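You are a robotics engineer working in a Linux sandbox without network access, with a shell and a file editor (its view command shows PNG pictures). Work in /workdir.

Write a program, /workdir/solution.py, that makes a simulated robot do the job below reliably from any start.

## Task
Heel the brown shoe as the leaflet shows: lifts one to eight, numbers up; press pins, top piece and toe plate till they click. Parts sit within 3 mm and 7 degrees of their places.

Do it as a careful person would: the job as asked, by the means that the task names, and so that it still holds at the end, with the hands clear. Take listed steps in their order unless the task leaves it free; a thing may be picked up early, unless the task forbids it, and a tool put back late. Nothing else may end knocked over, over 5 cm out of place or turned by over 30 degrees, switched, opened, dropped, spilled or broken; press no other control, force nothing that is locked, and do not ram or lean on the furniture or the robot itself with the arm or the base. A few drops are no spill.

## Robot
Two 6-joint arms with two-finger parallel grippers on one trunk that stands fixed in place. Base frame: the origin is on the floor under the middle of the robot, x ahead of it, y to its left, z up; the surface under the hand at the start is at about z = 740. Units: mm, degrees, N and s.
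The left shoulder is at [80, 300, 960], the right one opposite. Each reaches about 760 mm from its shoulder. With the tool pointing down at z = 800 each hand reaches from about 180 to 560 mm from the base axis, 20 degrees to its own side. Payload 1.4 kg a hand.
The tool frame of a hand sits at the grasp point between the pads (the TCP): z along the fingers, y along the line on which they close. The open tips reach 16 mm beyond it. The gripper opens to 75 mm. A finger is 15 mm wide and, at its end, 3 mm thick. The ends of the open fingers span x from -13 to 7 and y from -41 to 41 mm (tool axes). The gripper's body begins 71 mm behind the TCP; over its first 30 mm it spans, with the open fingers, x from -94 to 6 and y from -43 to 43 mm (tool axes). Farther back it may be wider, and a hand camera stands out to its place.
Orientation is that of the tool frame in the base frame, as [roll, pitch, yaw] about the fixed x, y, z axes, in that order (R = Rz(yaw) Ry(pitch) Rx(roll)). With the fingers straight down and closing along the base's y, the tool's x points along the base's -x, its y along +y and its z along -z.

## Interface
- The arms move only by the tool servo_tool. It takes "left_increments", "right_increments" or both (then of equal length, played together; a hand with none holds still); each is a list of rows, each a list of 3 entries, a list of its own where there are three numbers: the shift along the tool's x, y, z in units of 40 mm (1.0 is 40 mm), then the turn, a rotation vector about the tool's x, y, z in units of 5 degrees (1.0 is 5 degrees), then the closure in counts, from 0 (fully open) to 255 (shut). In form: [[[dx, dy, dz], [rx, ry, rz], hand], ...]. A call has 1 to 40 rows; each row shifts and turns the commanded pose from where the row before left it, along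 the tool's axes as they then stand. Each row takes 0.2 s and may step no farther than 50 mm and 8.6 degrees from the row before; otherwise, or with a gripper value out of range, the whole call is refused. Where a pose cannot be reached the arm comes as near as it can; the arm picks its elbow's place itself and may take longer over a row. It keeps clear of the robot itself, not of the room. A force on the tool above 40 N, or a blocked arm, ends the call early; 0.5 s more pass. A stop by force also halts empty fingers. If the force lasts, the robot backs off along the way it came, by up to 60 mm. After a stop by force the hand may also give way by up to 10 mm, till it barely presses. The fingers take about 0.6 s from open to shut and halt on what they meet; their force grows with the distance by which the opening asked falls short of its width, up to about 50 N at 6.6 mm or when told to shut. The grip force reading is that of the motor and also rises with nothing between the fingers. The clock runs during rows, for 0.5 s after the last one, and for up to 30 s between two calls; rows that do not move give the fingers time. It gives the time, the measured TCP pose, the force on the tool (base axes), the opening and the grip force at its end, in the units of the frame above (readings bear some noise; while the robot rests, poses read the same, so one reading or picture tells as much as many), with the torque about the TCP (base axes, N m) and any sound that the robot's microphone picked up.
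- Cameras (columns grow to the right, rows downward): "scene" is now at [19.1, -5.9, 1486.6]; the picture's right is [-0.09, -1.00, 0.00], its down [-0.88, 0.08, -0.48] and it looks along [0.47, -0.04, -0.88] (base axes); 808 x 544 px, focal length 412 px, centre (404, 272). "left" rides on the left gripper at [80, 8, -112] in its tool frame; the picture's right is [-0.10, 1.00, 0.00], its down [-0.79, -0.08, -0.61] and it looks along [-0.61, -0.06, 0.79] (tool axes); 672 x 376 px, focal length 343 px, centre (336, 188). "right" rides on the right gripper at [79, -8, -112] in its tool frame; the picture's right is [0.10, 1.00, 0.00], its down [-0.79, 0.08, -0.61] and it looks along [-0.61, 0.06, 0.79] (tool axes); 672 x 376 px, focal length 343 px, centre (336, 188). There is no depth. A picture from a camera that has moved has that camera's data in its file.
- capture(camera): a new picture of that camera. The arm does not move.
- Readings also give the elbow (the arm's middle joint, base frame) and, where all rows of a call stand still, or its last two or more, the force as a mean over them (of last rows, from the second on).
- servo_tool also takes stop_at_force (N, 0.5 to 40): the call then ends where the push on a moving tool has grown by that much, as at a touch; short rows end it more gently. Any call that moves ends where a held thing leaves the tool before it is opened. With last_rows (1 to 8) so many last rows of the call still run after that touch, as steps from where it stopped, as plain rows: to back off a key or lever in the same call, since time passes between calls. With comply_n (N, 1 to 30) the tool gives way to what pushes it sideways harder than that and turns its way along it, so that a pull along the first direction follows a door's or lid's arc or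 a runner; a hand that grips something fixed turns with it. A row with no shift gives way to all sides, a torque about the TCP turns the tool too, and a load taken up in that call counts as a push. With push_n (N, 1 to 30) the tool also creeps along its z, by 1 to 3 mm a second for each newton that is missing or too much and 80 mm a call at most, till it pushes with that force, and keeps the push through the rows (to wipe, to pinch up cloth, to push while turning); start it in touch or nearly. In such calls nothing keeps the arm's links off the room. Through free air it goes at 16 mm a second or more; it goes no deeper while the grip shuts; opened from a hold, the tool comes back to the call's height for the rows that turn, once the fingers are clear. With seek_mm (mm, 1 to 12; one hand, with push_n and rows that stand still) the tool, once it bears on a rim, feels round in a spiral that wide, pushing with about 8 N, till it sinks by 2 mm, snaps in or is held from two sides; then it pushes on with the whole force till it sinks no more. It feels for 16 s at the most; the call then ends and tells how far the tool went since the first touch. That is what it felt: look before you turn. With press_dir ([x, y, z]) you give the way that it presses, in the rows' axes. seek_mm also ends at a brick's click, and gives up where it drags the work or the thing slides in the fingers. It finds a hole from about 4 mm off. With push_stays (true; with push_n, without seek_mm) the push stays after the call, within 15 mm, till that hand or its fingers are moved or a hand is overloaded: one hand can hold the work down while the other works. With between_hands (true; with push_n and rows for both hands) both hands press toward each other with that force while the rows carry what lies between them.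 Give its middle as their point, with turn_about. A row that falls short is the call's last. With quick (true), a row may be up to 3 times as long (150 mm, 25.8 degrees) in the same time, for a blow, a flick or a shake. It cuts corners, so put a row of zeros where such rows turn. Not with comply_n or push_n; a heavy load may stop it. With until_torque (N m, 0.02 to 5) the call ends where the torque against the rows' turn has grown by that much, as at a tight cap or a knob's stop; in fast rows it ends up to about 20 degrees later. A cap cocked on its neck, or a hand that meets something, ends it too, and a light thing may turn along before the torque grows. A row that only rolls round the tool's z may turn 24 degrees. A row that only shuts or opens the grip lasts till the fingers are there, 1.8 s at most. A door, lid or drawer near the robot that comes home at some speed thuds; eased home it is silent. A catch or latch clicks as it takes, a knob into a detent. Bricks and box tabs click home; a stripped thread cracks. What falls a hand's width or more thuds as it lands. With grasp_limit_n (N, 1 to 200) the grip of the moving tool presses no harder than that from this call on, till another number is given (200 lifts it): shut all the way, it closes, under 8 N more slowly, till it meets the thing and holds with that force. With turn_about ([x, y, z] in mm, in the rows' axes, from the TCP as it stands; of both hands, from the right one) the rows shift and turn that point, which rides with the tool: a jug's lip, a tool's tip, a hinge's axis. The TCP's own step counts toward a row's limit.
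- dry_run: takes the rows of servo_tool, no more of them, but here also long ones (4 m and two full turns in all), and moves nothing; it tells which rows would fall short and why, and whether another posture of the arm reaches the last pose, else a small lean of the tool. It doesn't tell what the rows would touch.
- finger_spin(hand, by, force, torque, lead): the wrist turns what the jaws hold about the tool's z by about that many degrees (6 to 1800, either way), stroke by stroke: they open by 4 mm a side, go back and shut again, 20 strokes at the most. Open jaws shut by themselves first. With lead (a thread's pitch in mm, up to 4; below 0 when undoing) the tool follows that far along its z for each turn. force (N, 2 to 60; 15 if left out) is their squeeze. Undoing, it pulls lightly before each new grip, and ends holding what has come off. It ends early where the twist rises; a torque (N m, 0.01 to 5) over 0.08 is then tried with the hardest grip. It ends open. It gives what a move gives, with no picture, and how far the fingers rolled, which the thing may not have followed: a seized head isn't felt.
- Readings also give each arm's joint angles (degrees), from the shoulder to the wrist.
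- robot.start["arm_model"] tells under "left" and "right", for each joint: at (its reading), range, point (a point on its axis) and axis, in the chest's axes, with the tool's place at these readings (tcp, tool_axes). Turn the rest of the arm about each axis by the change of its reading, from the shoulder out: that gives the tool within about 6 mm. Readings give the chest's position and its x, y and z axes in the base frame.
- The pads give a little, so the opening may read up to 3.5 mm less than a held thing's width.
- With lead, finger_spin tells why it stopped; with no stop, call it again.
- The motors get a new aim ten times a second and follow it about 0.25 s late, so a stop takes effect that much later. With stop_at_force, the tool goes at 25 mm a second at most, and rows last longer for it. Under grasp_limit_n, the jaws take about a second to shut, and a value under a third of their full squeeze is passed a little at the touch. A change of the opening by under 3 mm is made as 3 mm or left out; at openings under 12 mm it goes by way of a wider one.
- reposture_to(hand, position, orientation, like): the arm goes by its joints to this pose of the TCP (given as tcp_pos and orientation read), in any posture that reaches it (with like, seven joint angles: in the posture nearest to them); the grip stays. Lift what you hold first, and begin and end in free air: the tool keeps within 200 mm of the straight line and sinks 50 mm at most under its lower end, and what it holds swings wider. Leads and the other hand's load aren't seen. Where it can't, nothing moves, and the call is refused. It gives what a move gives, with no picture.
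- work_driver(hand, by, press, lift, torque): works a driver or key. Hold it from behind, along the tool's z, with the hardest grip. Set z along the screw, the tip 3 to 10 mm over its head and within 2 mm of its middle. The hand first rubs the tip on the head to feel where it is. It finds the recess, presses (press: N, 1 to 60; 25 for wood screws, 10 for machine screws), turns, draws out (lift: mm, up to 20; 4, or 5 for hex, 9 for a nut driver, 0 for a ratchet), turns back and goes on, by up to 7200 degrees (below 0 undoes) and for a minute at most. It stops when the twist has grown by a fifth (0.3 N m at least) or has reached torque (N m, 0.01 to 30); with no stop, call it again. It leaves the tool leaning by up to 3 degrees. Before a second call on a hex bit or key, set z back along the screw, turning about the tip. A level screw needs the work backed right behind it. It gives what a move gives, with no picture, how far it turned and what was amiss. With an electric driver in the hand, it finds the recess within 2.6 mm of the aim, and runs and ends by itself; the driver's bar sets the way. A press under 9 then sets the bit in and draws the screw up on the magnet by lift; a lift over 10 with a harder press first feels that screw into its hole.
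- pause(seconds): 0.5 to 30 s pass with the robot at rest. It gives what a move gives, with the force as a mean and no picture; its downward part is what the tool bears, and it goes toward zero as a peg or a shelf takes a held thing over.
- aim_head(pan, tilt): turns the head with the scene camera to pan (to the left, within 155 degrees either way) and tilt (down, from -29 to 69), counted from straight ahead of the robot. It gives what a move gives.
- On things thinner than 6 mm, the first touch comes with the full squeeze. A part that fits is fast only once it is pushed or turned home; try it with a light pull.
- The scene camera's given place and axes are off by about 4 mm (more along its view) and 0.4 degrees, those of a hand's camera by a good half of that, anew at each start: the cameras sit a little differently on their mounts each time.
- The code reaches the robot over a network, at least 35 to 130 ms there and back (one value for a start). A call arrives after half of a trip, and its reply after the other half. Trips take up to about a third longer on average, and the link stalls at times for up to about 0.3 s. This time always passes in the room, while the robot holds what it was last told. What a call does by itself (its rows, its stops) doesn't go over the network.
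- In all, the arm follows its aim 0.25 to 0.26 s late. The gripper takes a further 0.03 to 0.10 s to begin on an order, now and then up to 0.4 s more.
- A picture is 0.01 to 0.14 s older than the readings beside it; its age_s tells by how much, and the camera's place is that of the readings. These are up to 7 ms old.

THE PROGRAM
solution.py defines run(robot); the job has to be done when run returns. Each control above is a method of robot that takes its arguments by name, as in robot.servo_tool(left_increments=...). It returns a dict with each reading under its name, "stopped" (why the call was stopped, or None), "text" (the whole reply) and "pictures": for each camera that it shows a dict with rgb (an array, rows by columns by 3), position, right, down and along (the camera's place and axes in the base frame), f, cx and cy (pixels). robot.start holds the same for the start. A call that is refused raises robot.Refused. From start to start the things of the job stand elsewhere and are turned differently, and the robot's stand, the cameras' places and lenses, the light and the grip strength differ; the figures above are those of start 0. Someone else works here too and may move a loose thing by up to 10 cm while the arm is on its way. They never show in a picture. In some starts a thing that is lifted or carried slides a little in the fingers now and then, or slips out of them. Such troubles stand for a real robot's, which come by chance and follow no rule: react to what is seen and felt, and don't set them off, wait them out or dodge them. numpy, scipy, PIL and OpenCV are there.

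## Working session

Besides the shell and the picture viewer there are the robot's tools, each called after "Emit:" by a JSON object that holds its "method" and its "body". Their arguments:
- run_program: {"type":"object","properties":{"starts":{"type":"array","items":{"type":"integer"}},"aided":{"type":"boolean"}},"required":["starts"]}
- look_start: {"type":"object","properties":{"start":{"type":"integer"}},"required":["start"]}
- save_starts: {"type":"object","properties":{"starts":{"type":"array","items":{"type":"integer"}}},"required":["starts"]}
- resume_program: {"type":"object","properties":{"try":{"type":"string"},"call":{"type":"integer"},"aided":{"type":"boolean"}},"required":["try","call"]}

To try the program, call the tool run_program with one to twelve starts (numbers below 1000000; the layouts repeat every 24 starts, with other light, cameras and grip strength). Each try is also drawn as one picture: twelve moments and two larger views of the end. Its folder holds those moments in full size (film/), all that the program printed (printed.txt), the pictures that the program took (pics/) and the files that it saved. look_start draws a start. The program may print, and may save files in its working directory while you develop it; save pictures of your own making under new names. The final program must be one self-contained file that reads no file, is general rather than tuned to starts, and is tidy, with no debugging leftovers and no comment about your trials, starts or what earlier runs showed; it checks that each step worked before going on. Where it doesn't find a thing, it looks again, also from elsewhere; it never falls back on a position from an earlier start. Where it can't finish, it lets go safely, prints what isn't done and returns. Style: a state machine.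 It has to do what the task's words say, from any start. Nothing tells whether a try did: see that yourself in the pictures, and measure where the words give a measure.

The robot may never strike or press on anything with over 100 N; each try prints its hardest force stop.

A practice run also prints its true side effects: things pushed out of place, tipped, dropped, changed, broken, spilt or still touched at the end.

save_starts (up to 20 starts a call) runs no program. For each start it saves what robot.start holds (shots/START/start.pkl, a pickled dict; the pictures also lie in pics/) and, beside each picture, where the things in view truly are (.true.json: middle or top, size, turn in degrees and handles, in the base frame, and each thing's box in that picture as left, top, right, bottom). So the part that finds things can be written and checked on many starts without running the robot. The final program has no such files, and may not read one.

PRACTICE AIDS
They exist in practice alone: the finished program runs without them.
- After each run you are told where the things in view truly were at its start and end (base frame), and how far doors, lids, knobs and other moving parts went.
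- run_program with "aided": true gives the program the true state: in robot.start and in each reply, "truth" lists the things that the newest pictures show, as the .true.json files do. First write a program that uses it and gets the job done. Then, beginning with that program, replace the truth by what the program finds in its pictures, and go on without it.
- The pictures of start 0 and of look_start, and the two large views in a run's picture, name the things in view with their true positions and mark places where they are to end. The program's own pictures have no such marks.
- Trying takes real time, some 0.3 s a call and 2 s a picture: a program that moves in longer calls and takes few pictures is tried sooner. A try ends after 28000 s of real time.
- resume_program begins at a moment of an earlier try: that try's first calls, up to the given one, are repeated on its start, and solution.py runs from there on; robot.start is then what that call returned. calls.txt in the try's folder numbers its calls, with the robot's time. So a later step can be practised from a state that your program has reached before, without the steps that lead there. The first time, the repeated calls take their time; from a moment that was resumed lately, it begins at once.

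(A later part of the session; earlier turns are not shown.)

```bash
cd /workdir && python3 -c "
import cv2,numpy as np,pickle
import json
ims=[]
for s in range(32):
    T={}
    for c in ['scene','left','right']:
      for t in json.load(open(f'shots/{s}/pics/000_{c}.true.json'))['things']:
        T[t['name'],tuple(t['centre'])]=t
    d=pickle.load(open(f'shots/{s}/start.pkl','rb'))
    b=[t for t in T.values() if 'board' in t['name'] and 'heel' in t['name']][0]
    print(s,b['centre'],b['yaw'],d['left_tcp_pos'],d.get('head pan, tilt'),[round(d['pictures'][c]['f']) for c in ['scene','left','right']],d['pictures']['scene']['position'],d['pictures']['scene']['along'])
    L=set((t['name'].split()[1][:5],)+tuple(int(x) for x in (np.array(t['centre'])-b['centre'])[:2])+(int(t['yaw']),) for t in T.values() if 'size' in t and t['centre'][2]>740 and 'board' not in t['name'])
    if s==0: L0=L
    print('    ',L-L0)
    ims.append(cv2.resize(cv2.imread(f'shots/{s}/pics/000_scene.png'),None,fx=.6,fy=.6,interpolation=cv2.INTER_AREA))
for k in range(2):
  cv2.imwrite(f'v/m{k}.png',np.vstack([np.hstack(ims[k*12+i*3:k*12+i*3+3]) for i in range(4)]))
"
```

```text
0 [455.0, -45.0, 752.0] -90.0 [397.3, 300.8, 884.9] [-5.2, 61.6] [412, 343, 343] [  19.1   -5.9 1486.6] [ 0.4734 -0.0429 -0.8798]
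     set()
1 [405.0, 55.0, 752.0] -90.0 [396.4, 298.2, 885.8] None [599, 343, 343] [-587.8 2227.7 1460.5] [ 0.035  -0.9491 -0.3131]
     set()
2 [505.0, 55.0, 752.0] -90.0 [397.4, 301.6, 886.1] None [747, 343, 343] [-554.6 2569.7 1685. ] [ 0.0748 -0.9354 -0.3456]
     set()
3 [505.0, 5.0, 752.0] -90.0 [396.9, 299.7, 885.7] None [747, 343, 343] [-554.9 2256.7 2262. ] [ 0.0969 -0.7923 -0.6024]
     set()
4 [505.0, -45.0, 752.0] -90.0 [397.1, 299.9, 886.3] None [440, 343, 343] [-369.8 1835.9 1261. ] [-0.0766 -0.9691 -0.2343]
     set()
5 [505.0, 5.0, 752.0] -90.0 [398.1, 296.5, 886.5] None [440, 343, 343] [-353.1 1867.4 1344. ] [-0.0766 -0.9528 -0.2937]
     set()
6 [455.0, 55.0, 752.0] -90.0 [397.4, 301.9, 886.8] None [747, 343, 343] [-1724.5  1998.   1819.7] [ 0.5955 -0.6513 -0.4702]
     set()
7 [505.0, 5.0, 752.0] -90.0 [396.7, 302.4, 885.9] None [637, 343, 343] [-468.3 1868.  2132.6] [ 0.0619 -0.7462 -0.6629]
     set()
8 [405.0, 55.0, 752.0] -90.0 [396.9, 301.1, 885.7] None [595, 343, 343] [-1521.6  -717.9  2081.6] [ 0.5774  0.5864 -0.5682]
     {('leafl', 315, -21, -92)}
9 [455.0, 55.0, 752.0] -90.0 [396.3, 302.8, 886.8] None [501, 343, 343] [-1064.6  -517.2  2068.5] [ 0.4629  0.5786 -0.6716]
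     set()
10 [455.0, -95.0, 752.0] -90.0 [396.1, 300.9, 885.8] None [668, 343, 343] [-1532.5  1577.3  1553.8] [ 0.5936 -0.6759 -0.4367]
     {('pin', -110, -20, -90)}
11 [455.0, 105.0, 752.0] -90.0 [397.3, 300.8, 885.4] None [442, 343, 343] [-554.3 1966.2 1206.4] [-0.0049 -0.9701 -0.2427]
     set()
12 [455.0, 5.0, 752.0] -90.0 [397.1, 299.4, 885.6] None [484, 343, 343] [-649.  -618.2 2231.8] [ 0.2645  0.5123 -0.8171]
     set()
13 [455.0, 5.0, 752.0] -90.0 [395.6, 301.0, 886.1] None [747, 343, 343] [-1077.5  2446.4  1520. ] [ 0.2854 -0.9112 -0.297 ]
     set()
14 [455.0, -45.0, 752.0] -90.0 [392.9, 297.3, 892.6] None [567, 343, 343] [-136.1 2046.5 1739.2] [-0.1414 -0.8916 -0.4303]
     set()
15 [505.0, 55.0, 752.0] -90.0 [396.6, 300.5, 886.0] None [589, 343, 343] [-354.7 2213.8 1580.5] [-0.0243 -0.9329 -0.3594]
     set()
16 [505.0, 55.0, 752.0] -90.0 [391.8, 299.2, 890.8] None [747, 343, 343] [-1063.9  2504.2  1425.3] [ 0.3005 -0.9227 -0.2414]
     set()
17 [505.0, 5.0, 752.0] -90.0 [397.0, 300.5, 886.4] [-0.6, 56.2] [372, 343, 343] [ 2.5500e+01 -7.0000e-01  1.4931e+03] [ 0.5569 -0.0054 -0.8305]
     set()
18 [405.0, 55.0, 752.0] -90.0 [397.2, 303.4, 886.1] None [502, 343, 343] [-960.5 -453.1 2205.1] [ 0.3865  0.5301 -0.7547]
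     {('leafl', 313, 4, -92)}
19 [505.0, -95.0, 752.0] -90.0 [397.1, 300.5, 885.8] None [487, 343, 343] [-613.5 -662.5 2272.4] [ 0.2833  0.5192 -0.8063]
     {('pin', -110, -20, -90)}
20 [505.0, 5.0, 752.0] -90.0 [397.2, 297.9, 887.9] None [398, 343, 343] [-654.3 1258.  2195.7] [ 0.1832 -0.4748 -0.8608]
     set()
21 [455.0, -45.0, 752.0] -90.0 [395.9, 301.9, 886.2] None [729, 343, 343] [-421.4 2563.1 1407.3] [-0.0055 -0.9781 -0.2081]
     set()
22 [455.0, -95.0, 752.0] -90.0 [397.6, 298.9, 886.4] None [747, 343, 343] [-1726.3  1941.1  1593.2] [ 0.5971 -0.7222 -0.3492]
     {('leafl', 306, -37, -95), ('pin', -110, -20, -90)}
23 [455.0, -95.0, 752.0] -90.0 [396.8, 299.4, 886.4] [-5.6, 52.8] [333, 343, 343] [  28.6   -7.3 1497.4] [ 0.6011 -0.0587 -0.797 ]
     {('leafl', 295, -35, -95), ('pin', -110, -20, -90)}
24 [455.0, -45.0, 752.0] -90.0 [397.2, 301.0, 884.7] None [657, 343, 343] [-1449.3  1677.5  1594.5] [ 0.5427 -0.7049 -0.4567]
     set()
25 [405.0, 55.0, 752.0] -90.0 [396.3, 303.2, 885.6] None [718, 343, 343] [-315.  2549.6 1827. ] [-0.0587 -0.9164 -0.396 ]
     set()
26 [505.0, 55.0, 752.0] -90.0 [397.0, 298.5, 886.3] None [606, 343, 343] [-496.  2207.7 1515.6] [ 0.0374 -0.9417 -0.3343]
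     set()
27 [505.0, 5.0, 752.0] -90.0 [397.3, 301.9, 885.9] None [747, 343, 343] [-807.4 2436.2 1798.7] [ 0.1935 -0.892  -0.4085]
     set()
28 [505.0, -45.0, 752.0] -90.0 [397.3, 300.8, 886.9] None [747, 343, 343] [-2662.4  2374.1  2181.6] [ 0.7088 -0.584  -0.3956]
     {('pin', -110, -20, -90)}
29 [505.0, 5.0, 752.0] -90.0 [397.7, 301.2, 886.3] None [747, 343, 343] [-938.8 2515.5 1364.6] [ 0.2413 -0.9483 -0.2062]
     set()
30 [455.0, 55.0, 752.0] -90.0 [397.1, 300.6, 886.3] [-10.7, 68.8] [306, 343, 343] [   9.4  -10.5 1479. ] [ 0.356  -0.0675 -0.932 ]
     set()
31 [505.0, 5.0, 752.0] -90.0 [396.7, 302.5, 885.7] None [747, 343, 343] [-489.5 2501.4 1796.4] [ 0.0572 -0.9179 -0.3928]
     set()
```

View /workdir/v/m0.png

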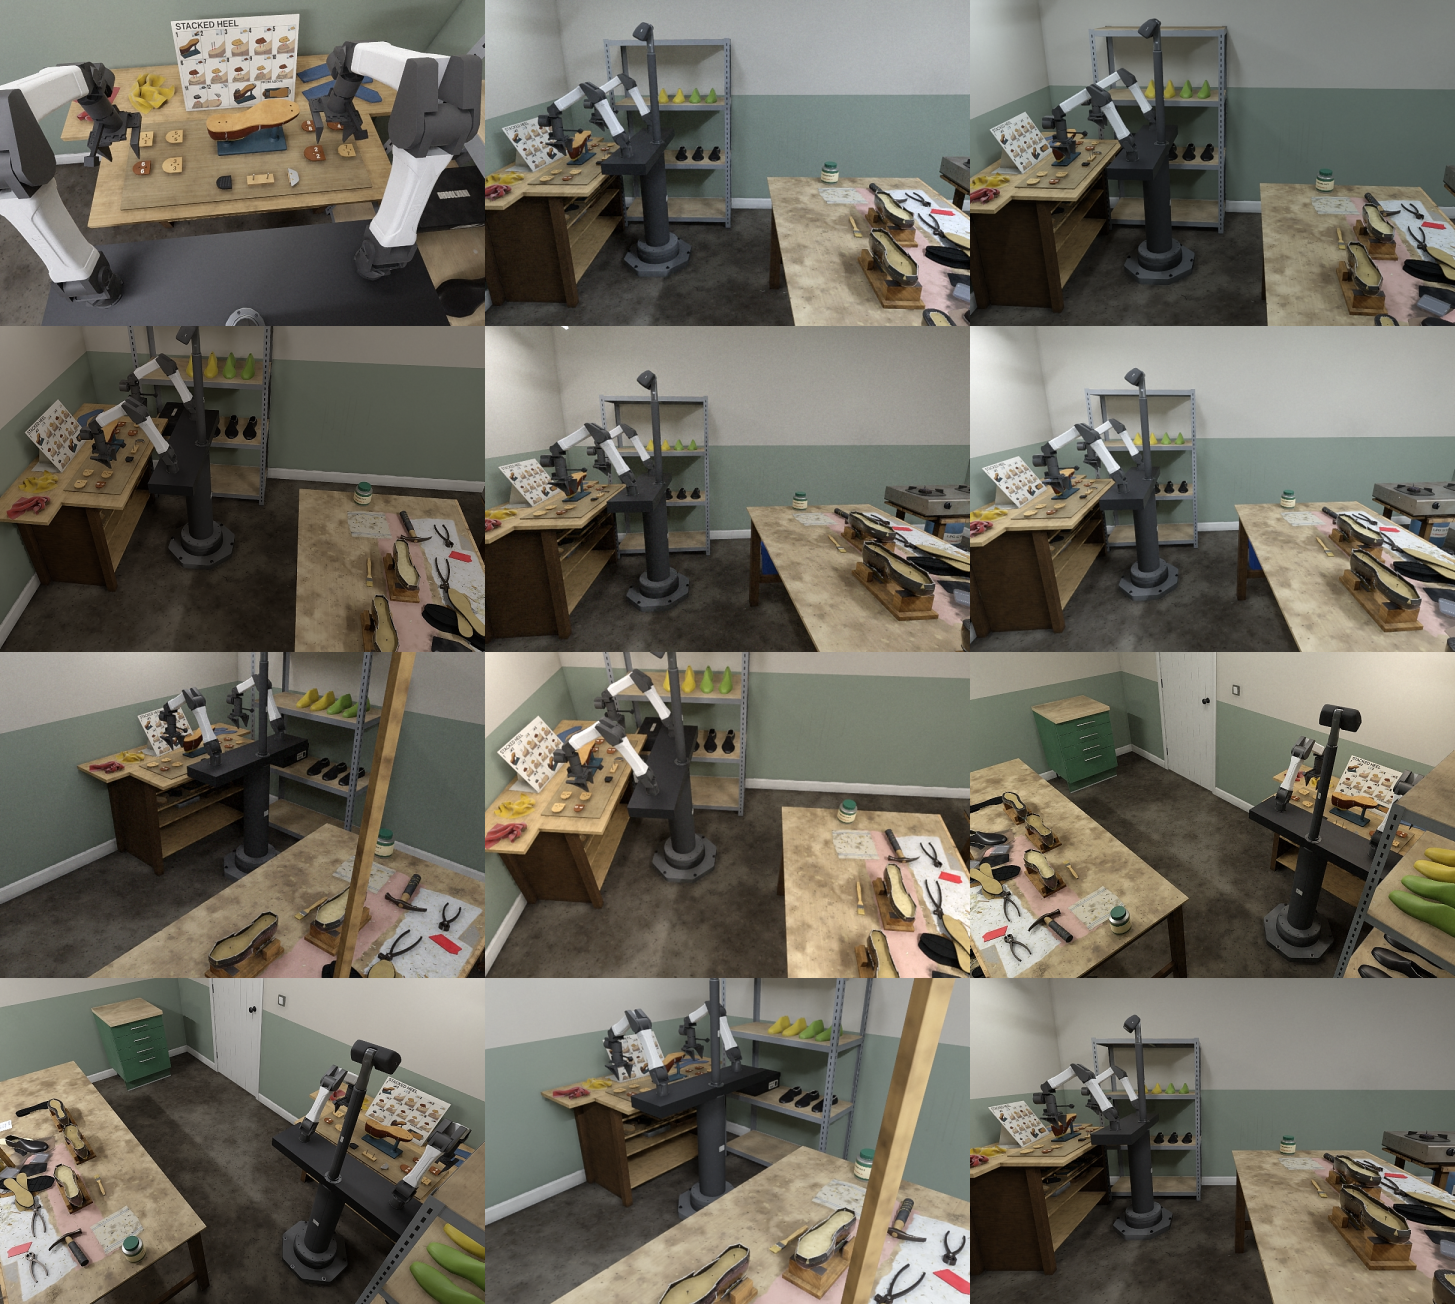

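View /workdir/v/m1.png

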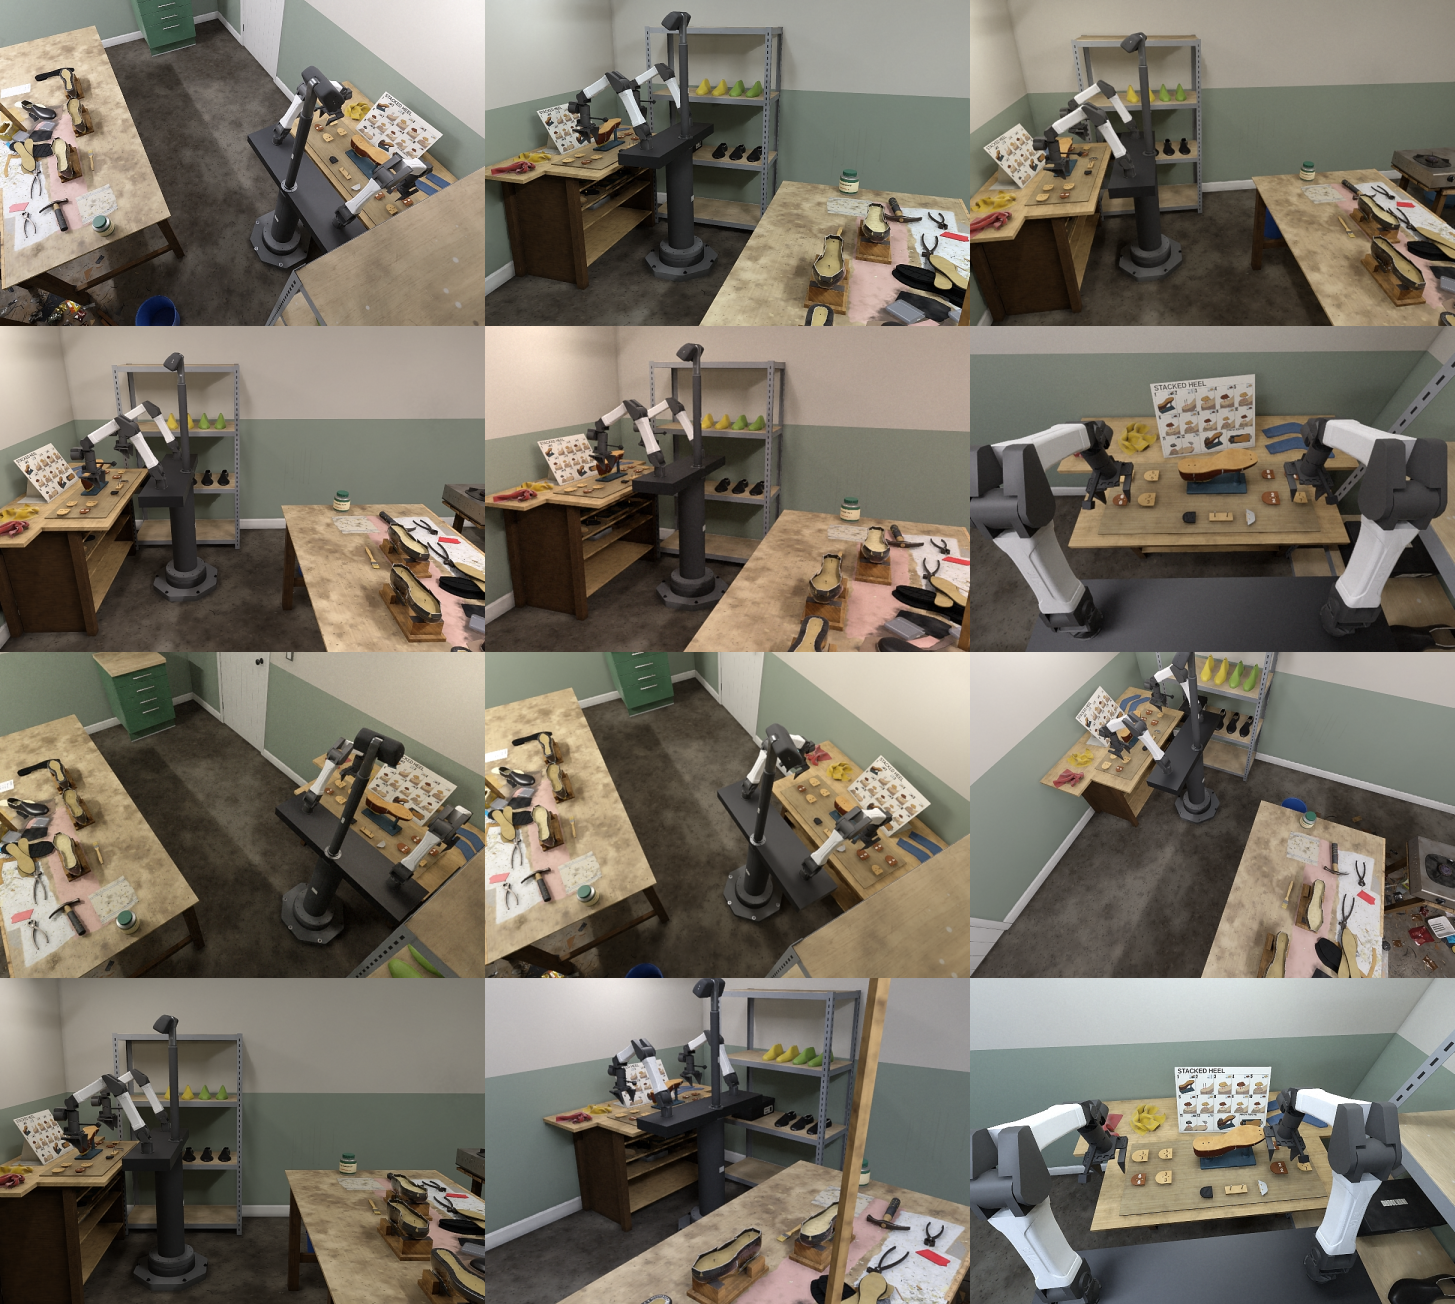

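```bash
cd /workdir && mkdir -p dev && cat > dev/base.py <<'EOF'
import numpy as np, pickle, time, cv2
from scipy.spatial.transform import Rotation as Rot
np.set_printoptions(precision=2, suppress=True, linewidth=160)
def rpy(o): return Rot.from_euler('xyz', o, degrees=True).as_matrix()
def rv(v): return Rot.from_rotvec(np.radians(v)).as_matrix()
def lg(R): return np.degrees(Rot.from_matrix(R).as_rotvec())
DOWN = np.diag([-1., 1, -1])
def toolR(yaw, tilt=0., roll=0.):
    """yaw: direction in which the camera looks; tilt: fingers lean forward."""
    return rv([0,0,yaw]) @ rv([0,-tilt,0]) @ rv([roll,0,0]) @ DOWN
LOG=[]
class Arm:
    def __init__(s, robot, side):
        s.r=robot; s.side=side; s.take(robot.start); s.cp=s.p.copy(); s.cR=s.R.copy(); s.g=0
    def take(s, d):
        s.d=d; k=s.side
        s.p=np.array(d[k+'_tcp_pos'],float); s.R=rpy(d[k+'_orientation']); s.F=np.array(d[k+'_force']); s.q=np.array(d[k+'_joint angles']); s.open=d[k+'_opening']
    def rows(s, p, R, step=30, turn=7, n=None):
        dp=p-s.cp; w=lg(s.cR.T@R)
        n=n or int(max(1,np.ceil(np.linalg.norm(dp)/step),np.ceil(np.linalg.norm(w)/turn)))
        out=[]
        for i in range(n):
            out.append([list(map(float,s.cR.T@dp/n/40)), list(map(float,w/n/5)), s.g])
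            s.cR=s.cR@rv(w/n)
        s.cp=np.array(p,float)
        return out
    def call(s, rows, tag='', **kw):
        t=time.time()
        d=s.r.servo_tool(**{s.side+'_increments':rows}, **kw); s.take(d)
        LOG.append(dict(tag=tag,side=s.side,cp=s.cp.copy(),cR=s.cR.copy(),d={k:v for k,v in d.items() if k!='pictures'}))
        print(tag,s.side[0],'t',d['clock'],'p',s.p,'err',s.p-s.cp,lg(s.R@s.cR.T),'F',s.F,'o',s.open,d['stopped'] or '', 'rt %.1f'%(time.time()-t))
        return d
    def go(s,p,R=None,tag='',still=0,step=30,turn=7,n=None,**kw):
        R=s.cR if R is None else R
        rows=s.rows(np.array(p,float),R,step,turn,n)+[[[0,0,0],[0,0,0],s.g]]*still
        return s.call(rows,tag,**kw)
    def pic(s,tag='',cam=None):
        cam=cam or s.side; t=time.time()
        d=s.r.capture(camera=cam)
        P=dict(d['pictures'][cam])
        LOG.append(dict(tag=tag,side=s.side,cam=cam,pic=P,d={**{k:v for k,v in s.d.items() if k!='pictures'},**{k:v for k,v in d.items() if k!='pictures'}}))
        print('pic',tag,cam,'rt %.1f'%(time.time()-t))
        return P
def save(): pickle.dump(LOG,open('log.pkl','wb'))
EOF
cat > dev/e1.py <<'EOF'
def run(robot):
    try: main(robot)
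    finally: save()
def main(robot):
    L=Arm(robot,'left'); R=Arm(robot,'right')
    d=L.go([400,300,950],toolR(0)); print(d.keys(), d['text'], d.get('pictures',{}).keys())
    L.go([400,300,950],toolR(0))
    L.go([400,300,950],toolR(0))
    d=robot.capture(camera='left'); print(d.keys(), d['text'])
    L.go([460,30,960],toolR(0,15)); L.pic('heel0')
    L.go([490,30,920],toolR(0,20)); L.pic('heel1')
    for ax in range(3):
        for k in [1]*6+[-1]*12+[1]*6:
            L.go(L.cp+np.eye(3)[ax]*k,tag='step%d'%ax)
    L.go([500,40,950],toolR(-90,15)); L.pic('heel2')
    L.go([500,30,910],toolR(-90,15)); L.pic('heel3')
    L.go([345,60,920],toolR(-90,0))
    L.go([345,30,810],toolR(-90,0)); L.pic('top')
    L.go([345,-65,840],toolR(-60,15)); L.pic('pins')
    L.go([425,197,800],toolR(-90,20)); L.pic('l3')
    L.go([425,197,800],toolR(0,25)); L.pic('l3b')
    L.go([400,300,950],toolR(0))
    R.go([400,-300,980],toolR(0))
    R.go([490,-190,950],toolR(0,20)); R.pic('toe0')
    R.go([500,-200,950],toolR(90,10)); R.pic('toe1')
    R.go([344,-220,950],toolR(90,10))
    R.go([344,-200,800],toolR(90,20)); R.pic('plate0')
    R.go([344,-200,800],toolR(0,25)); R.pic('plate1')
    R.go([344,-200,800],toolR(0,0)); R.pic('plate2')
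    R.go([400,-200,1000],toolR(0,0))
    R.go([600,-80,980],toolR(0,30)); R.pic('leaflet')
    R.go([400,-300,980],toolR(0))
EOF
cat dev/base.py dev/e1.py > solution.py
```

```text
(no output)
```

Emit:
{"method": "run_program", "body": {"starts": [0], "aided": true}}

```text
start 0: the program ran to its end; ended at 107 s after 110 calls; force stops 0; side effects: none; picture: runs/003_start0/film.png
truly, at the start (base frame, mm): number one heel lift middle [540.0, 305.0, 760.0], turned -90.0 degrees; number two heel lift middle [425.0, -281.0, 760.0], turned -90.0 degrees; number three heel lift middle [425.0, 197.0, 760.0], turned -90.0 degrees; number four heel lift middle [540.0, -389.0, 760.0], turned -90.0 degrees; number five heel lift middle [540.0, 195.0, 760.0], turned -90.0 degrees; number six heel lift middle [425.0, 298.0, 760.0], turned -90.0 degrees; number seven heel lift middle [425.0, -393.0, 760.0], turned -90.0 degrees; number eight heel lift middle [540.0, -289.0, 760.0], turned -90.0 degrees; heel pin middle [345.0, -110.0, 775.0], turned -90.0 degrees; rubber top piece middle [345.0, 30.0, 762.0], turned -90.0 degrees; toe plate middle [344.0, -197.0, 757.0], turned -90.0 degrees; brown lasted shoe middle [500.0, -75.0, 828.0], turned -90.0 degrees; heel building board middle [455.0, -45.0, 752.0], turned -90.0 degrees; blue sock middle [706.0, -469.0, 743.0], its own corners (two of the hem, then the upper outer ends) [[647.0, -611.0, 745.0], [777.0, -479.0, 744.0], [722.0, -305.0, 745.0], [664.0, -327.0, 748.0]], the middle of its top edge [693.0, -489.0, 743.0], 100% lying open; red flannel middle [719.0, 506.0, 758.0], its own corners [[663.0, 558.0, 741.0], [694.0, 451.0, 741.0], [825.0, 431.0, 741.0], [774.0, 617.0, 741.0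]], 35% lying open; yellow duster middle [783.0, 309.0, 756.0], its own corners [[884.0, 357.0, 741.0], [858.0, 244.0, 741.0], [793.0, 209.0, 771.0], [671.0, 314.0, 741.0]], 36% lying open
truly, at the end (base frame, mm): number one heel lift middle [540.0, 305.0, 760.0], turned -90.0 degrees; number two heel lift middle [425.0, -282.0, 760.0], turned -90.0 degrees; number three heel lift middle [425.0, 197.0, 760.0], turned -90.0 degrees; number four heel lift middle [540.0, -389.0, 760.0], turned -90.0 degrees; number five heel lift middle [540.0, 195.0, 760.0], turned -90.0 degrees; number six heel lift middle [425.0, 298.0, 760.0], turned -90.0 degrees; number seven heel lift middle [425.0, -393.0, 760.0], turned -90.0 degrees; number eight heel lift middle [540.0, -289.0, 760.0], turned -90.0 degrees; rubber top piece middle [345.0, 30.0, 762.0], turned -90.0 degrees; toe plate middle [344.0, -197.0, 757.0], turned -90.0 degrees; brown lasted shoe middle [490.0, -80.0, 828.0], turned -93.0 degrees; heel building board middle [455.0, -45.0, 752.0], turned -90.0 degrees; heel leaflet middle [763.0, -53.0, 873.0], turned -90.0 degrees; blue sock middle [706.0, -469.0, 743.0], its own corners (two of the hem, then the upper outer ends) [[647.0, -611.0, 745.0], [777.0, -479.0, 744.0], [722.0, -305.0, 745.0], [664.0, -327.0, 748.0]], the middle of its top edge [693.0, -489.0, 743.0], 100% lying open
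-6.9] [0.38 0.6  0.03] F [-4.3  2.  -2.8] o 75.0  rt 0.7
step2 l t 66.8 p [489.4  29.3 913.6] err [-0.6 -0.7 -5.4] [ 0.19  0.4  -0.03] F [ 1.8 -0.8 -0.5] o 75.0  rt 0.7
step2 l t 67.6 p [489.3  29.2 913.5] err [-0.7 -0.8 -6.5] [ 0.19  0.4  -0.03] F [-0.3  0.  -2.3] o 75.0  rt 0.7
 l t 70.6 p [495.3  37.4 942.8] err [-4.7 -2.6 -7.2] [-1.22 -1.55 24.25] F [-2.5  1.5  1.6] o 75.0  rt 3.3
pic heel2 left rt 1.0
 l t 71.7 p [498.9  31.3 890.5] err [ -1.1   1.3 -19.5] [ 0.22 -0.05 24.03] F [ 9.9 -6.3  2.3] o 75.0  rt 1.3
pic heel3 left rt 1.1
 l t 73.7 p [351.2  -7.5 904.2] err [  6.2 -67.5 -15.8] [-1.45 -0.92 23.51] F [ 6.6 -7.5  1.8] o 75.0  rt 2.2
 l t 75.2 p [361.1 -31.1 802.2] err [ 16.1 -61.1  -7.8] [-1.1  -0.64 23.8 ] F [-8.9 10.   0.4] o 75.0  rt 2.3
pic top left rt 0.9
 l t 77.1 p [353.9 -95.6 806.1] err [  8.9 -30.6 -33.9] [ 8.32  8.07 24.15] F [-2.6  0.1 -4.6] o 74.8  rt 3.8
pic pins left rt 1.2
 l t 79.9 p [366.5 149.2 783.2] err [-58.5 -47.8 -16.8] [-0.67 -0.72 24.21] F [ 5.2 -2.5 -2. ] o 75.0  rt 5.1
pic l3 left rt 1.6
 l t 83.2 p [367.6 149.6 787.9] err [-57.4 -47.4 -12.1] [-1.63 -1.08 23.64] F [-3.3  2.5 -0.4] o 75.0  rt 3.1
pic l3b left rt 1.4
 l t 85.4 p [297.3 234.8 927.9] err [-102.7  -65.2  -22.1] [-0.63 -0.44 24.2 ] F [-1.6 -1.5 -3.8] o 75.0  rt 2.1
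 r t 86.9 p [ 400.7 -297.7  977.9] err [ 0.7  2.3 -2.1] [0.1 0.  0.3] F [-4.5  0.7 -2.1] o 75.0  rt 2.1
 r t 88.5 p [ 486.9 -191.2  952.6] err [-3.1 -1.2  2.6] [ 0.19  0.7  -0.03] F [-9.2 -3.  -3. ] o 75.0  rt 1.9
pic toe0 right rt 1.1
 r t 92.2 p [ 509.7 -198.8  953.3] err [9.7 1.2 3.3] [ 0.5  -2.76 -0.5 ] F [3.4 0.7 0.7] o 75.0  rt 3.3
pic toe1 right rt 1.5
 r t 94.1 p [ 345.1 -221.5  948.8] err [ 1.1 -1.5 -1.2] [-0.3   0.59 -0.1 ] F [6.  0.8 2.8] o 75.0  rt 1.9
 r t 96.0 p [ 346.7 -199.3  804.6] err [2.7 0.7 4.6] [-0.2  -0.66 -0.14] F [2.3 0.4 1. ] o 75.0  rt 2.0
pic plate0 right rt 1.1
 r t 99.4 p [ 344.1 -200.9  797.6] err [ 0.1 -0.9 -2.4] [0.09 0.4  0.04] F [-0.6 -1.5 -0.5] o 75.0  rt 2.7
pic plate1 right rt 1.2
 r t 101.0 p [ 343.7 -199.8  801.1] err [-0.3  0.2  1.1] [-0.  -0.6 -0.1] F [-6.3 -0.8  0.7] o 75.0  rt 1.2
pic plate2 right rt 0.9
 r t 103.2 p [ 413.1 -197.1  998.5] err [13.1  2.9 -1.5] [ 0.49 -3.7  -0.18] F [-3.6  0.7 -3.3] o 75.0  rt 2.2
 r t 104.8 p [ 557.9 -116.5 1002.2] err [-42.1 -36.5  22.2] [3.97 2.14 0.48] F [-5.5 -3.2 -4.4] o 75.0  rt 1.3
pic leaflet right rt 1.2
 r t 106.8 p [ 436.9 -250.8 1000.6] err [36.9 49.2 20.6] [ 0.48 -6.6  -0.37] F [8.2 2.2 1.5] o 75.0  rt 1.3
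```

```bash
cd /workdir; ls -R runs | head -60; cut -c1-1500 runs/003_start0/printed.txt | head -130
```

```text
runs:
003_start0

runs/003_start0:
calls.txt
film
film.png
log.pkl
pics
printed.txt
solution.py

runs/003_start0/film:
00_0s.png
01_11s.png
02_21s.png
03_26s.png
04_37s.png
05_47s.png
06_58s.png
07_68s.png
08_80s.png
09_85s.png
10_99s.png
11_107s.png

runs/003_start0/pics:
000_left.json
000_left.png
000_right.json
000_right.png
000_scene.json
000_scene.png
004_left.json
004_left.png
007_left.json
007_left.png
009_left.json
009_left.png
095_left.json
095_left.png
097_left.json
097_left.png
101_left.json
101_left.png
103_left.json
103_left.png
106_left.json
106_left.png
108_left.json
108_left.png
113_right.json
113_right.png
116_right.json
116_right.png
119_right.json
119_right.png
122_right.json
122_right.png
124_right.json
 l t 1.2 p [398.3 300.  944.2] err [-1.7  0.  -5.8] [ 0.3  1.  -0.4] F [-1.5  0.5 -2. ] o 75.0  rt 1.1
dict_keys(['stopped', 'text', 'clock', 'left_tcp_pos', 'left_orientation', 'left_force', 'left_ft_torque', 'left_opening', 'left_finger_force', 'left_joint angles', 'left_elbow', 'right_tcp_pos', 'right_orientation', 'right_force', 'right_ft_torque', 'right_opening', 'right_finger_force', 'right_joint angles', 'right_elbow', "left joints allow a turn about the tool's z of", 'chest position', 'chest axes', 'head pan, tilt', 'truth', 'pictures']) clock: 1.2
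left_tcp_pos: [398.3, 300.0, 944.2]
left_orientation: [179.7, -1.0, 179.6]
left_force: [-1.5, 0.5, -2.0]
left_ft_torque: [0.03, -0.07, -0.05]
left_opening: 75.0
left_finger_force: 0.1
left_joint angles: [0.2, 25.8, 0.0, 81.2, 74.0, 90.3, -0.2]
left_elbow: [195.1, 299.8, 1198.1]
right_tcp_pos: [398.6, -296.8, 885.0]
right_orientation: [179.6, 0.7, -179.3]
right_force: [0.1, 0.5, 0.1]
right_ft_torque: [-0.01, -0.02, -0.03]
right_opening: 75.0
right_finger_force: 0.0
right_joint angles: [0.4, 26.5, 0.0, 93.5, 59.3, 89.6, -0.3]
right_elbow: [197.9, -299.1, 1195.9]
left joints allow a turn about the tool's z of: [120.0, -120.0]
chest position: [-0.1, 0.1, 959.9]
chest axes: [[1.0, 0.0, 0.0], [0.0, 1.0, 0.0], [0.0, 0.0, 1.0]]
head pan, tilt: [-5.2, 61.6] dict_keys([])
 l t 2.0 p [398.4 300.1 944.2] err [-1.6  0.1 -5.8] [ 0.3  1.  -0.4] F [ 0.1  0.  -2.3] o 75.0  rt 0.7
 l t 2.9 p [398.5 300.1 944.3] err [-1.5  0.1 -5.7] [ 0.3  1.  -0.4] F [-0.5 -0.7 -3. ] o 75.0  rt 0.7
dict_keys(['stopped', 'text', 'taken', 'truth', 'pictures']) taken
 l t 5.6 p [460.8  30.6 964.7] err [0.8 0.6 4.7] [-0.58 -0.3  -0.36] F [-6.2  3.9 -4.4] o 75.0  rt 2.5
pic heel0 left rt 1.4
 l t 6.9 p [489.   26.6 915.3] err [-1.  -3.4 -4.7] [ 0.09  0.6  -0.07] F [12.4 -9.4  3.6] o 75.0  rt 1.1
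pic heel1 left rt 0.9
step0 l t 7.8 p [488.5  27.5 913.8] err [-2.5 -2.5 -6.2] [ 0.19  0.9  -0.03] F [ 2.3 -2.1 -0.5] o 75.0  rt 0.8
step0 l t 8.7 p [489.4  29.  913.8] err [-2.6 -1.  -6.2] [0.28 0.9  0.1 ] F [ 1.8 -1.2 -0.4] o 75.0  rt 0.7
step0 l t 9.5 p [489.4  29.  913.6] err [-3.6 -1.  -6.4] [0.28 0.9  0.1 ] F [-3.8  2.8 -2.3] o 75.0  rt 0.7
step0 l t 10.4 p [491.6  28.2 916.8] err [-2.4 -1.8 -3.2] [-0.09  0.4   0.07] F [-8.5  5.1 -4.4] o 75.0  rt 0.7
step0 l t 11.2 p [492.3  28.2 918.1] err [-2.7 -1.8 -1.9] [-0.19  0.2   0.13] F [-5.3  3.  -3.1] o 75.0  rt 0.8
step0 l t 12.1 p [494.   27.4 922.8] err [-2.  -2.6  2.8] [-0.47 -0.3   0.13] F [-7.   4.5 -2.9] o 75.0  rt 1.3
step0 l t 12.9 p [493.9  27.5 923.3] err [-1.1 -2.5  3.3] [-0.47 -0.3   0.13] F [-7.2  4.3 -3.3] o 75.0  rt 0.8
step0 l t 13.7 p [492.6  28.  921.4] err [-1.4 -2.   1.4] [-0.28 -0.    0.1 ] F [ 5.1 -4.1  2.3] o 75.0  rt 0.7
step0 l t 14.6 p [492.6  28.  921.2] err [-0.4 -2.   1.2] [-0.28 -0.    0.1 ] F [ 3.9 -2.5  2.5] o 75.0  rt 0.7
step0 l t 15.4 p [490.6  28.7 916.8] err [-1.4 -1.3 -3.2] [0.09 0.6  0.03] F [ 5.7 -3.8  2.2] o 75.0  rt 0.8
step0 l t 16.2 p [488.3  28.7 914.2] err [-2.7 -1.3 -5.8] [ 0.28  0.8  -0.1 ] F [ 2.1 -0.2  0.7] o 75.0  rt 0.7
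step0 l t 17.1 p [489.2  29.7 914.7] err [-0.8 -0.3 -5.3] [0.28 0.8  0.  ] F [ 9.9 -7.1  3.1] o 75.0  rt 1.2
step0 l t 17.9 p [488.   29.5 913.4] err [-1.  -0.5 -6.6] [ 0.38  0.9  -0.07] F [ 7.7 -5.2  2. ] o 75.0  rt 0.6
step0 l t 18.8 p [487.1  28.9 913.7] err [-0.9 -1.1 -6.3] [ 0.28  0.9  -0.1 ] F [ 2.4 -2.6  1. ] o 75.0  rt 0.7
step0 l t 19.6 p [486.6  29.7 913.3] err [-0.4 -0.3 -6.7] [ 0.38  0.9  -0.07] F [ 7.8 -4.9  1.2] o 75.0  rt 0.7
step0 l t 20.4 p [485.4  30.1 914.1] err [-0.6  0.1 -5.9] [ 0.38  0.9  -0.07] F [ 7.8 -4.9  1.6] o 75.0  rt 0.7
step0 l t 21.3 p [485.   30.5 913.6] err [ 0.   0.5 -6.4] [ 0.38  0.9  -0.07] F [10.7 -8.   2.7] o 75.0  rt 0.7
step0 l t 22.1 p [483.7  30.9 913.9] err [-0.3  0.9 -6.1] [ 0.38  0.9  -0.17] F [ 7.5 -4.3  1.8] o 75.0  rt 1.5
step0 l t 23.0 p [483.6  30.9 913.7] err [-1.4  0.9 -6.3] [ 0.38  0.9  -0.17] F [ 2.6 -1.4 -0.3] o 75.0  rt 0.8
step0 l t 23.8 p [484.7  31.2 914.4] err [-1.3  1.2 -5.6] [ 0.28  0.8  -0.1 ] F [-6.2  4.3 -4. ] o 75.0  rt 0.8
step0 l t 24.6 p [484.8  31.2 914.5] err [-2.2  1.2 -5.5] [ 0.28  0.8  -0.1 ] F [-2.8  2.4 -1.7] o 75.0  rt 0.8
step0 l t 25.5 p [486.8  29.8 918.9] err [-1.2 -0.2 -1.1] [-0.09  0.2  -0.03] F [-6.3  4.1 -2. ] o 75.0  rt 0.7
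step0 l t 26.3 p [488.   29.1 921.1] err [-1.  -0.9  1.1] [-0.28 -0.1  -0.  ] F [-5.5  3.9 -2.6] o 75.0  rt 0.7
step0 l t 27.2 p [489.2  28.6 923.5] err [-0.8 -1.4  3.5] [-0.47 -0.4  -0.07] F [-7.3  4.4 -2.2] o 75.0  rt 1.4
step1 l t 28.1 p [490.   29.8 923.4] err [ 0.  -1.2  3.4] [-0.47 -0.4   0.03] F [-3.7  3.5 -1. ] o 75.0  rt 0.6
step1 l t 28.9 p [489.9  29.8 923.4] err [-0.1 -2.2  3.4] [-0.47 -0.4   0.03] F [ 3.3 -2.4  2.9] o 75.0  rt 0.7
step1 l t 29.7 p [489.4  30.4 922.3] err [-0.6 -2.6  2.3] [-0.38 -0.2   0.06] F [ 3.3 -2.1  2.1] o 75.0  rt 0.7
step1 l t 30.6 p [488.2  31.7 919.5] err [-1.8 -2.3 -0.5] [-0.09  0.2   0.07] F [ 4.2 -3.8  2.5] o 75.0  rt 0.8
step1 l t 31.4 p [489.   33.  919.4] err [-1.  -2.  -0.6] [-0.   0.2  0.1] F [ 3.8 -2.9  1.1] o 75.0  rt 0.7
step1 l t 32.2 p [488.6  34.6 916.6] err [-1.4 -1.4 -3.4] [0.19 0.5  0.17] F [ 5.9 -4.3  2.2] o 75.0  rt 1.3
step1 l t 33.2 p [488.4  34.5 916.4] err [-1.6 -0.5 -3.6] [0.19 0.5  0.17] F [ 0.4 -0.8 -0.8] o 75.0  rt 0.8
step1 l t 34.0 p [488.2  34.1 916.4] err [-1.8  0.1 -3.6] [0.19 0.5  0.07] F [-2.1  1.8 -1.7] o 75.0  rt 0.8
step1 l t 34.9 p [488.   34.  916.5] err [-2.   1.  -3.5] [0.19 0.5  0.07] F [-1.6  1.4 -1.3] o 75.0  rt 0.7
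step1 l t 35.7 p [487.7  33.3 916.4] err [-2.3  1.3 -3.6] [ 0.19  0.5  -0.03] F [-2.7  2.9 -2.3] o 75.0  rt 0.8
step1 l t 36.5 p [489.4  31.8 919.3] err [-0.6  0.8 -0.7] [-0.09 -0.   -0.03] F [-5.2  3.5 -2.1] o 75.0  rt 0.7
step1 l t 37.4 p [490.   30.7 921.5] err [0.  0.7 1.5] [-0.28 -0.2  -0.1 ] F [-11.4   8.7  -3.6] o 75.0  rt 1.3
step1 l t 38.2 p [491.1  29.7 923.3] err [1.1 0.7 3.3] [-0.38 -0.4  -0.04] F [-8.5  6.4 -3.3] o 75.0  rt 0.7
step1 l t 39.0 p [490.7  29.2 923.4] err [0.7 1.2 3.4] [-0.38 -0.4  -0.14] F [-4.7  5.2 -1.6] o 75.0  rt 0.7
step1 l t 39.9 p [491.   28.8 923.3] err [1.  1.8 3.3] [-0.38 -0.4  -0.14] F [-7.4  5.3 -3.1] o 75.0  rt 1.6
step1 l t 40.7 p [491.3  27.6 923.7] err [1.3 1.6 3.7] [-0.38 -0.4  -0.24] F [-7.3  5.6 -2.7] o 75.0  rt 0.7
step1 l t 41.5 p [491.7  26.4 923.1] err [1.7 1.4 3.1] [-0.38 -0.4  -0.24] F [-6.6  5.2 -3.5] o 75.0  rt 0.7
step1 l t 42.4 p [491.1  25.2 923.8] err [1.1 1.2 3.8] [-0.38 -0.4  -0.24] F [-8.   5.  -1.8] o 75.0  rt 0.7
step1 l t 43.2 p [491.4  25.6 924. ] err [1.4 0.6 4. ] [-0.38 -0.4  -0.24] F [-4.2  2.8 -0.9] o 75.0  rt 1.3
step1 l t 44.1 p [491.4  25.6 924. ] err [ 1.4 -0.4  4. ] [-0.38 -0.4  -0.24] F [ 3.4 -1.5  2.4] o 75.0  rt 0.8
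step1 l t 44.9 p [490.3  26.4 922.2] err [ 0.3 -0.6  2.2] [-0.19 -0.1  -0.17] F [ 2.8 -2.3  2.8] o 75.0  rt 0.7
step1 l t 45.8 p [490.1  27.4 920.9] err [ 0.1 -0.6  0.9] [-0.09  0.1  -0.13] F [ 4.5 -3.   1.8] o 75.0  rt 0.7
step1 l t 46.6 p [488.8  28.8 916.5] err [-1.2 -0.2 -3.5] [ 0.28  0.5  -0.1 ] F [ 4.7 -3.6  1.8] o 75.0  rt 0.7
step1 l t 47.4 p [488.8  28.8 916.5] err [-1.2 -1.2 -3.5] [ 0.28  0.5  -0.1 ] F [ 4.5 -3.6  1.3] o 75.0  rt 0.7
step2 l t 48.3 p [488.9  29.2 916.4] err [-1.1 -0.8 -4.6] [0.28 0.5  0.  ] F [ 4.2 -4.1  0.2] o 75.0  rt 1.3
step2 l t 49.1 p [488.8  29.  916.5] err [-1.2 -1.  -5.5] [0.28 0.5  0.  ] F [ 4.9 -4.1 -0.1] o 75.0  rt 0.7
step2 l t 50.0 p [488.5  29.2 916.5] err [-1.5 -0.8 -6.5] [0.28 0.6  0.  ] F [-3.4  3.5 -2.5] o 75.0  rt 0.7
step2 l t 50.8 p [488.8  29.4 917.3] err [-1.2 -0.6 -6.7] [0.28 0.6  0.  ] F [-3.2  1.5 -1.8] o 75.0  rt 0.8
step2 l t 51.6 p [488.6  29.7 917.5] err [-1.4 -0.3 -7.5] [0.28 0.6  0.  ] F [-4.2  2.3 -2.2] o 75.0  rt 0.7
step2 l t 52.6 p [488.4  28.6 920.4] err [-1.6 -1.4 -5.6] [ 0.19  0.4  -0.13] F [ 5.2 -3.5  0.5] o 75.0  rt 0.7
step2 l t 53.4 p [488.7  29.1 920.2] err [-1.3 -0.9 -4.8] [ 0.19  0.4  -0.03] F [ 3.4 -1.7  0.8] o 75.0  rt 1.3
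step2 l t 54.2 p [488.8  29.3 920. ] err [-1.2 -0.7 -4. ] [ 0.19  0.4  -0.03] F [-1.1  0.9 -0.9] o 75.0  rt 0.6
step2 l t 55.1 p [488.8  29.4 920. ] err [-1.2 -0.6 -3. ] [ 0.19  0.4  -0.03] F [ 0.1 -0.2 -0.7] o 75.0  rt 0.6
step2 l t 55.9 p [488.8  29.1 917.6] err [-1.2 -0.9 -4.4] [ 0.19  0.5  -0.03] F [ 7.6 -5.6  1.7] o 75.0  rt 0.7
step2 l t 56.8 p [488.7  29.2 917.4] err [-1.3 -0.8 -3.6] [0.28 0.5  0.  ] F [ 5.3 -4.9  1.6] o 75.0  rt 0.6
step2 l t 57.6 p [488.8  29.3 917.3] err [-1.2 -0.7 -2.7] [0.28 0.5  0.  ] F [ 4.  -3.4  1.3] o 75.0  rt 0.6
step2 l t 58.4 p [489.1  28.4 916.9] err [-0.9 -1.6 -2.1] [ 0.19  0.4  -0.03] F [11.3 -7.3  2.4] o 75.0  rt 1.2
step2 l t 59.3 p [488.7  29.4 913.2] err [-1.3 -0.6 -4.8] [0.28 0.6  0.  ] F [ 5.4 -4.6  1.5] o 75.0  rt 0.8
step2 l t 60.1 p [488.3  29.6 911. ] err [-1.7 -0.4 -6. ] [ 0.38  0.8  -0.07] F [ 8.  -5.6  2.4] o 75.0  rt 0.7
step2 l t 60.9 p [488.6  29.5 911.1] err [-1.4 -0.5 -4.9] [ 0.38  0.7  -0.07] F [ 6.2 -4.2  2.6] o 75.0  rt 0.7
step2 l t 61.8 p [489.   29.5 910.9] err [-1.  -0.5 -4.1] [0.28 0.6  0.  ] F [ 5.8 -3.7  1.1] o 75.0  rt 0.6
step2 l t 62.6 p [489.   29.5 910.9] err [-1.  -0.5 -3.1] [0.28 0.6  0.  ] F [ 5.4 -3.3  2.5] o 75.0  rt 0.7
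step2 l t 63.4 p [489.   29.5 910.9] err [-1.  -0.5 -4.1] [0.28 0.6  0.  ] F [ 5.1 -3.8  1.8] o 75.0  rt 1.4
step2 l t 64.3 p [489.1  29.8 910.9] err [-0.9 -0.2 -5.1] [0.28 0.6  0.  ] F [-1.4  1.4 -1.5] o 75.0  rt 0.7
step2 l t 65.1 p [488.9  29.5 911.1] err [-1.1 -0.5 -5.9] [0.28 0.6  0.  ] F [ 1.9 -1.3  0.1] o 75.0  rt 0.8
step2 l t 65.9 p [488.8  29.8 911.1] err [-1.2 -0.2 -6.9] [0.38 0.6  0.03] F [-4.3  2.  -2.8] o 75.0  rt 0.7
step2 l t 66.8 p [489.4  29.3 913.6] err [-0.6 -0.7 -5.4] [ 0.19  0.4  -0.03] F [ 1.8 -0.8 -0.5] o 75.0  rt 0.7
step2 l t 67.6 p [489.3  29.2 913.5] err [-0.7 -0.8 -6.5] [ 0.19  0.4  -0.03] F [-0.3  0.  -2.3] o 75.0  rt 0.7
 l t 70.6 p [495.3  37.4 942.8] err [-4.7 -2.6 -7.2] [-1.22 -1.55 24.25] F [-2.5  1.5  1.6] o 75.0  rt 3.3
pic heel2 left rt 1.0
 l t 71.7 p [498.9  31.3 890.5] err [ -1.1   1.3 -19.5] [ 0.22 -0.05 24.03] F [ 9.9 -6.3  2.3] o 75.0  rt 1.3
pic heel3 left rt 1.1
 l t 73.7 p [351.2  -7.5 904.2] err [  6.2 -67.5 -15.8] [-1.45 -0.92 23.51] F [ 6.6 -7.5  1.8] o 75.0  rt 2.2
 l t 75.2 p [361.1 -31.1 802.2] err [ 16.1 -61.1  -7.8] [-1.1  -0.64 23.8 ] F [-8.9 10.   0.4] o 75.0  rt 2.3
pic top left rt 0.9
 l t 77.1 p [353.9 -95.6 806.1] err [  8.9 -30.6 -33.9] [ 8.32  8.07 24.15] F [-2.6  0.1 -4.6] o 74.8  rt 3.8
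pic pins left rt 1.2
 l t 79.9 p [366.5 149.2 783.2] err [-58.5 -47.8 -16.8] [-0.67 -0.72 24.21] F [ 5.2 -2.5 -2. ] o 75.0  rt 5.1
pic l3 left rt 1.6
 l t 83.2 p [367.6 149.6 787.9] err [-57.4 -47.4 -12.1] [-1.63 -1.08 23.64] F [-3.3  2.5 -0.4] o 75.0  rt 3.1
pic l3b left rt 1.4
 l t 85.4 p [297.3 234.8 927.9] err [-102.7  -65.2  -22.1] [-0.63 -0.44 24.2 ] F [-1.6 -1.5 -3.8] o 75.0  rt 2.1
 r t 86.9 p [ 400.7 -297.7  977.9] err [ 0.7  2.3 -2.1] [0.1 0.  0.3] F [-4.5  0.7 -2.1] o 75.0  rt 2.1
 r t 88.5 p [ 486.9 -191.2  952.6] err [-3.1 -1.2  2.6] [ 0.19  0.7  -0.03] F [-9.2 -3.  -3. ] o 75.0  rt 1.9
pic toe0 right rt 1.1
 r t 92.2 p [ 509.7 -198.8  953.3] err [9.7 1.2 3.3] [ 0.5  -2.76 -0.5 ] F [3.4 0.7 0.7] o 75.0  rt 3.3
pic toe1 right rt 1.5
 r t 94.1 p [ 345.1 -221.5  948.8] err [ 1.1 -1.5 -1.2] [-0.3   0.59 -0.1 ] F [6.  0.8 2.8] o 75.0  rt 1.9
 r t 96.0 p [ 346.7 -199.3  804.6] err [2.7 0.7 4.6] [-0.2  -0.66 -0.14] F [2.3 0.4 1. ] o 75.0  rt 2.0
pic plate0 right rt 1.1
 r t 99.4 p [ 344.1 -200.9  797.6] err [ 0.1 -0.9 -2.4] [0.09 0.4  0.04] F [-0.6 -1.5 -0.5] o 75.0  rt 2.7
pic plate1 right rt 1.2
 r t 101.0 p [ 343.7 -199.8  801.1] err [-0.3  0.2  1.1] [-0.  -0.6 -0.1] F [-6.3 -0.8  0.7] o 75.0  rt 1.2
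pic plate2 right rt 0.9
 r t 103.2 p [ 413.1 -197.1  998.5] err [13.1  2.9 -1.5] [ 0.49 -3.7  -0.18] F [-3.6  0.7 -3.3] o 75.0  rt 2.2
 r t 104.8 p [ 557.9 -116.5 1002.2] err [-42.1 -36.5  22.2] [3.97 2.14 0.48] F [-5.5 -3.2 -4.4] o 75.0  rt 1.3
pic leaflet right rt 1.2
```

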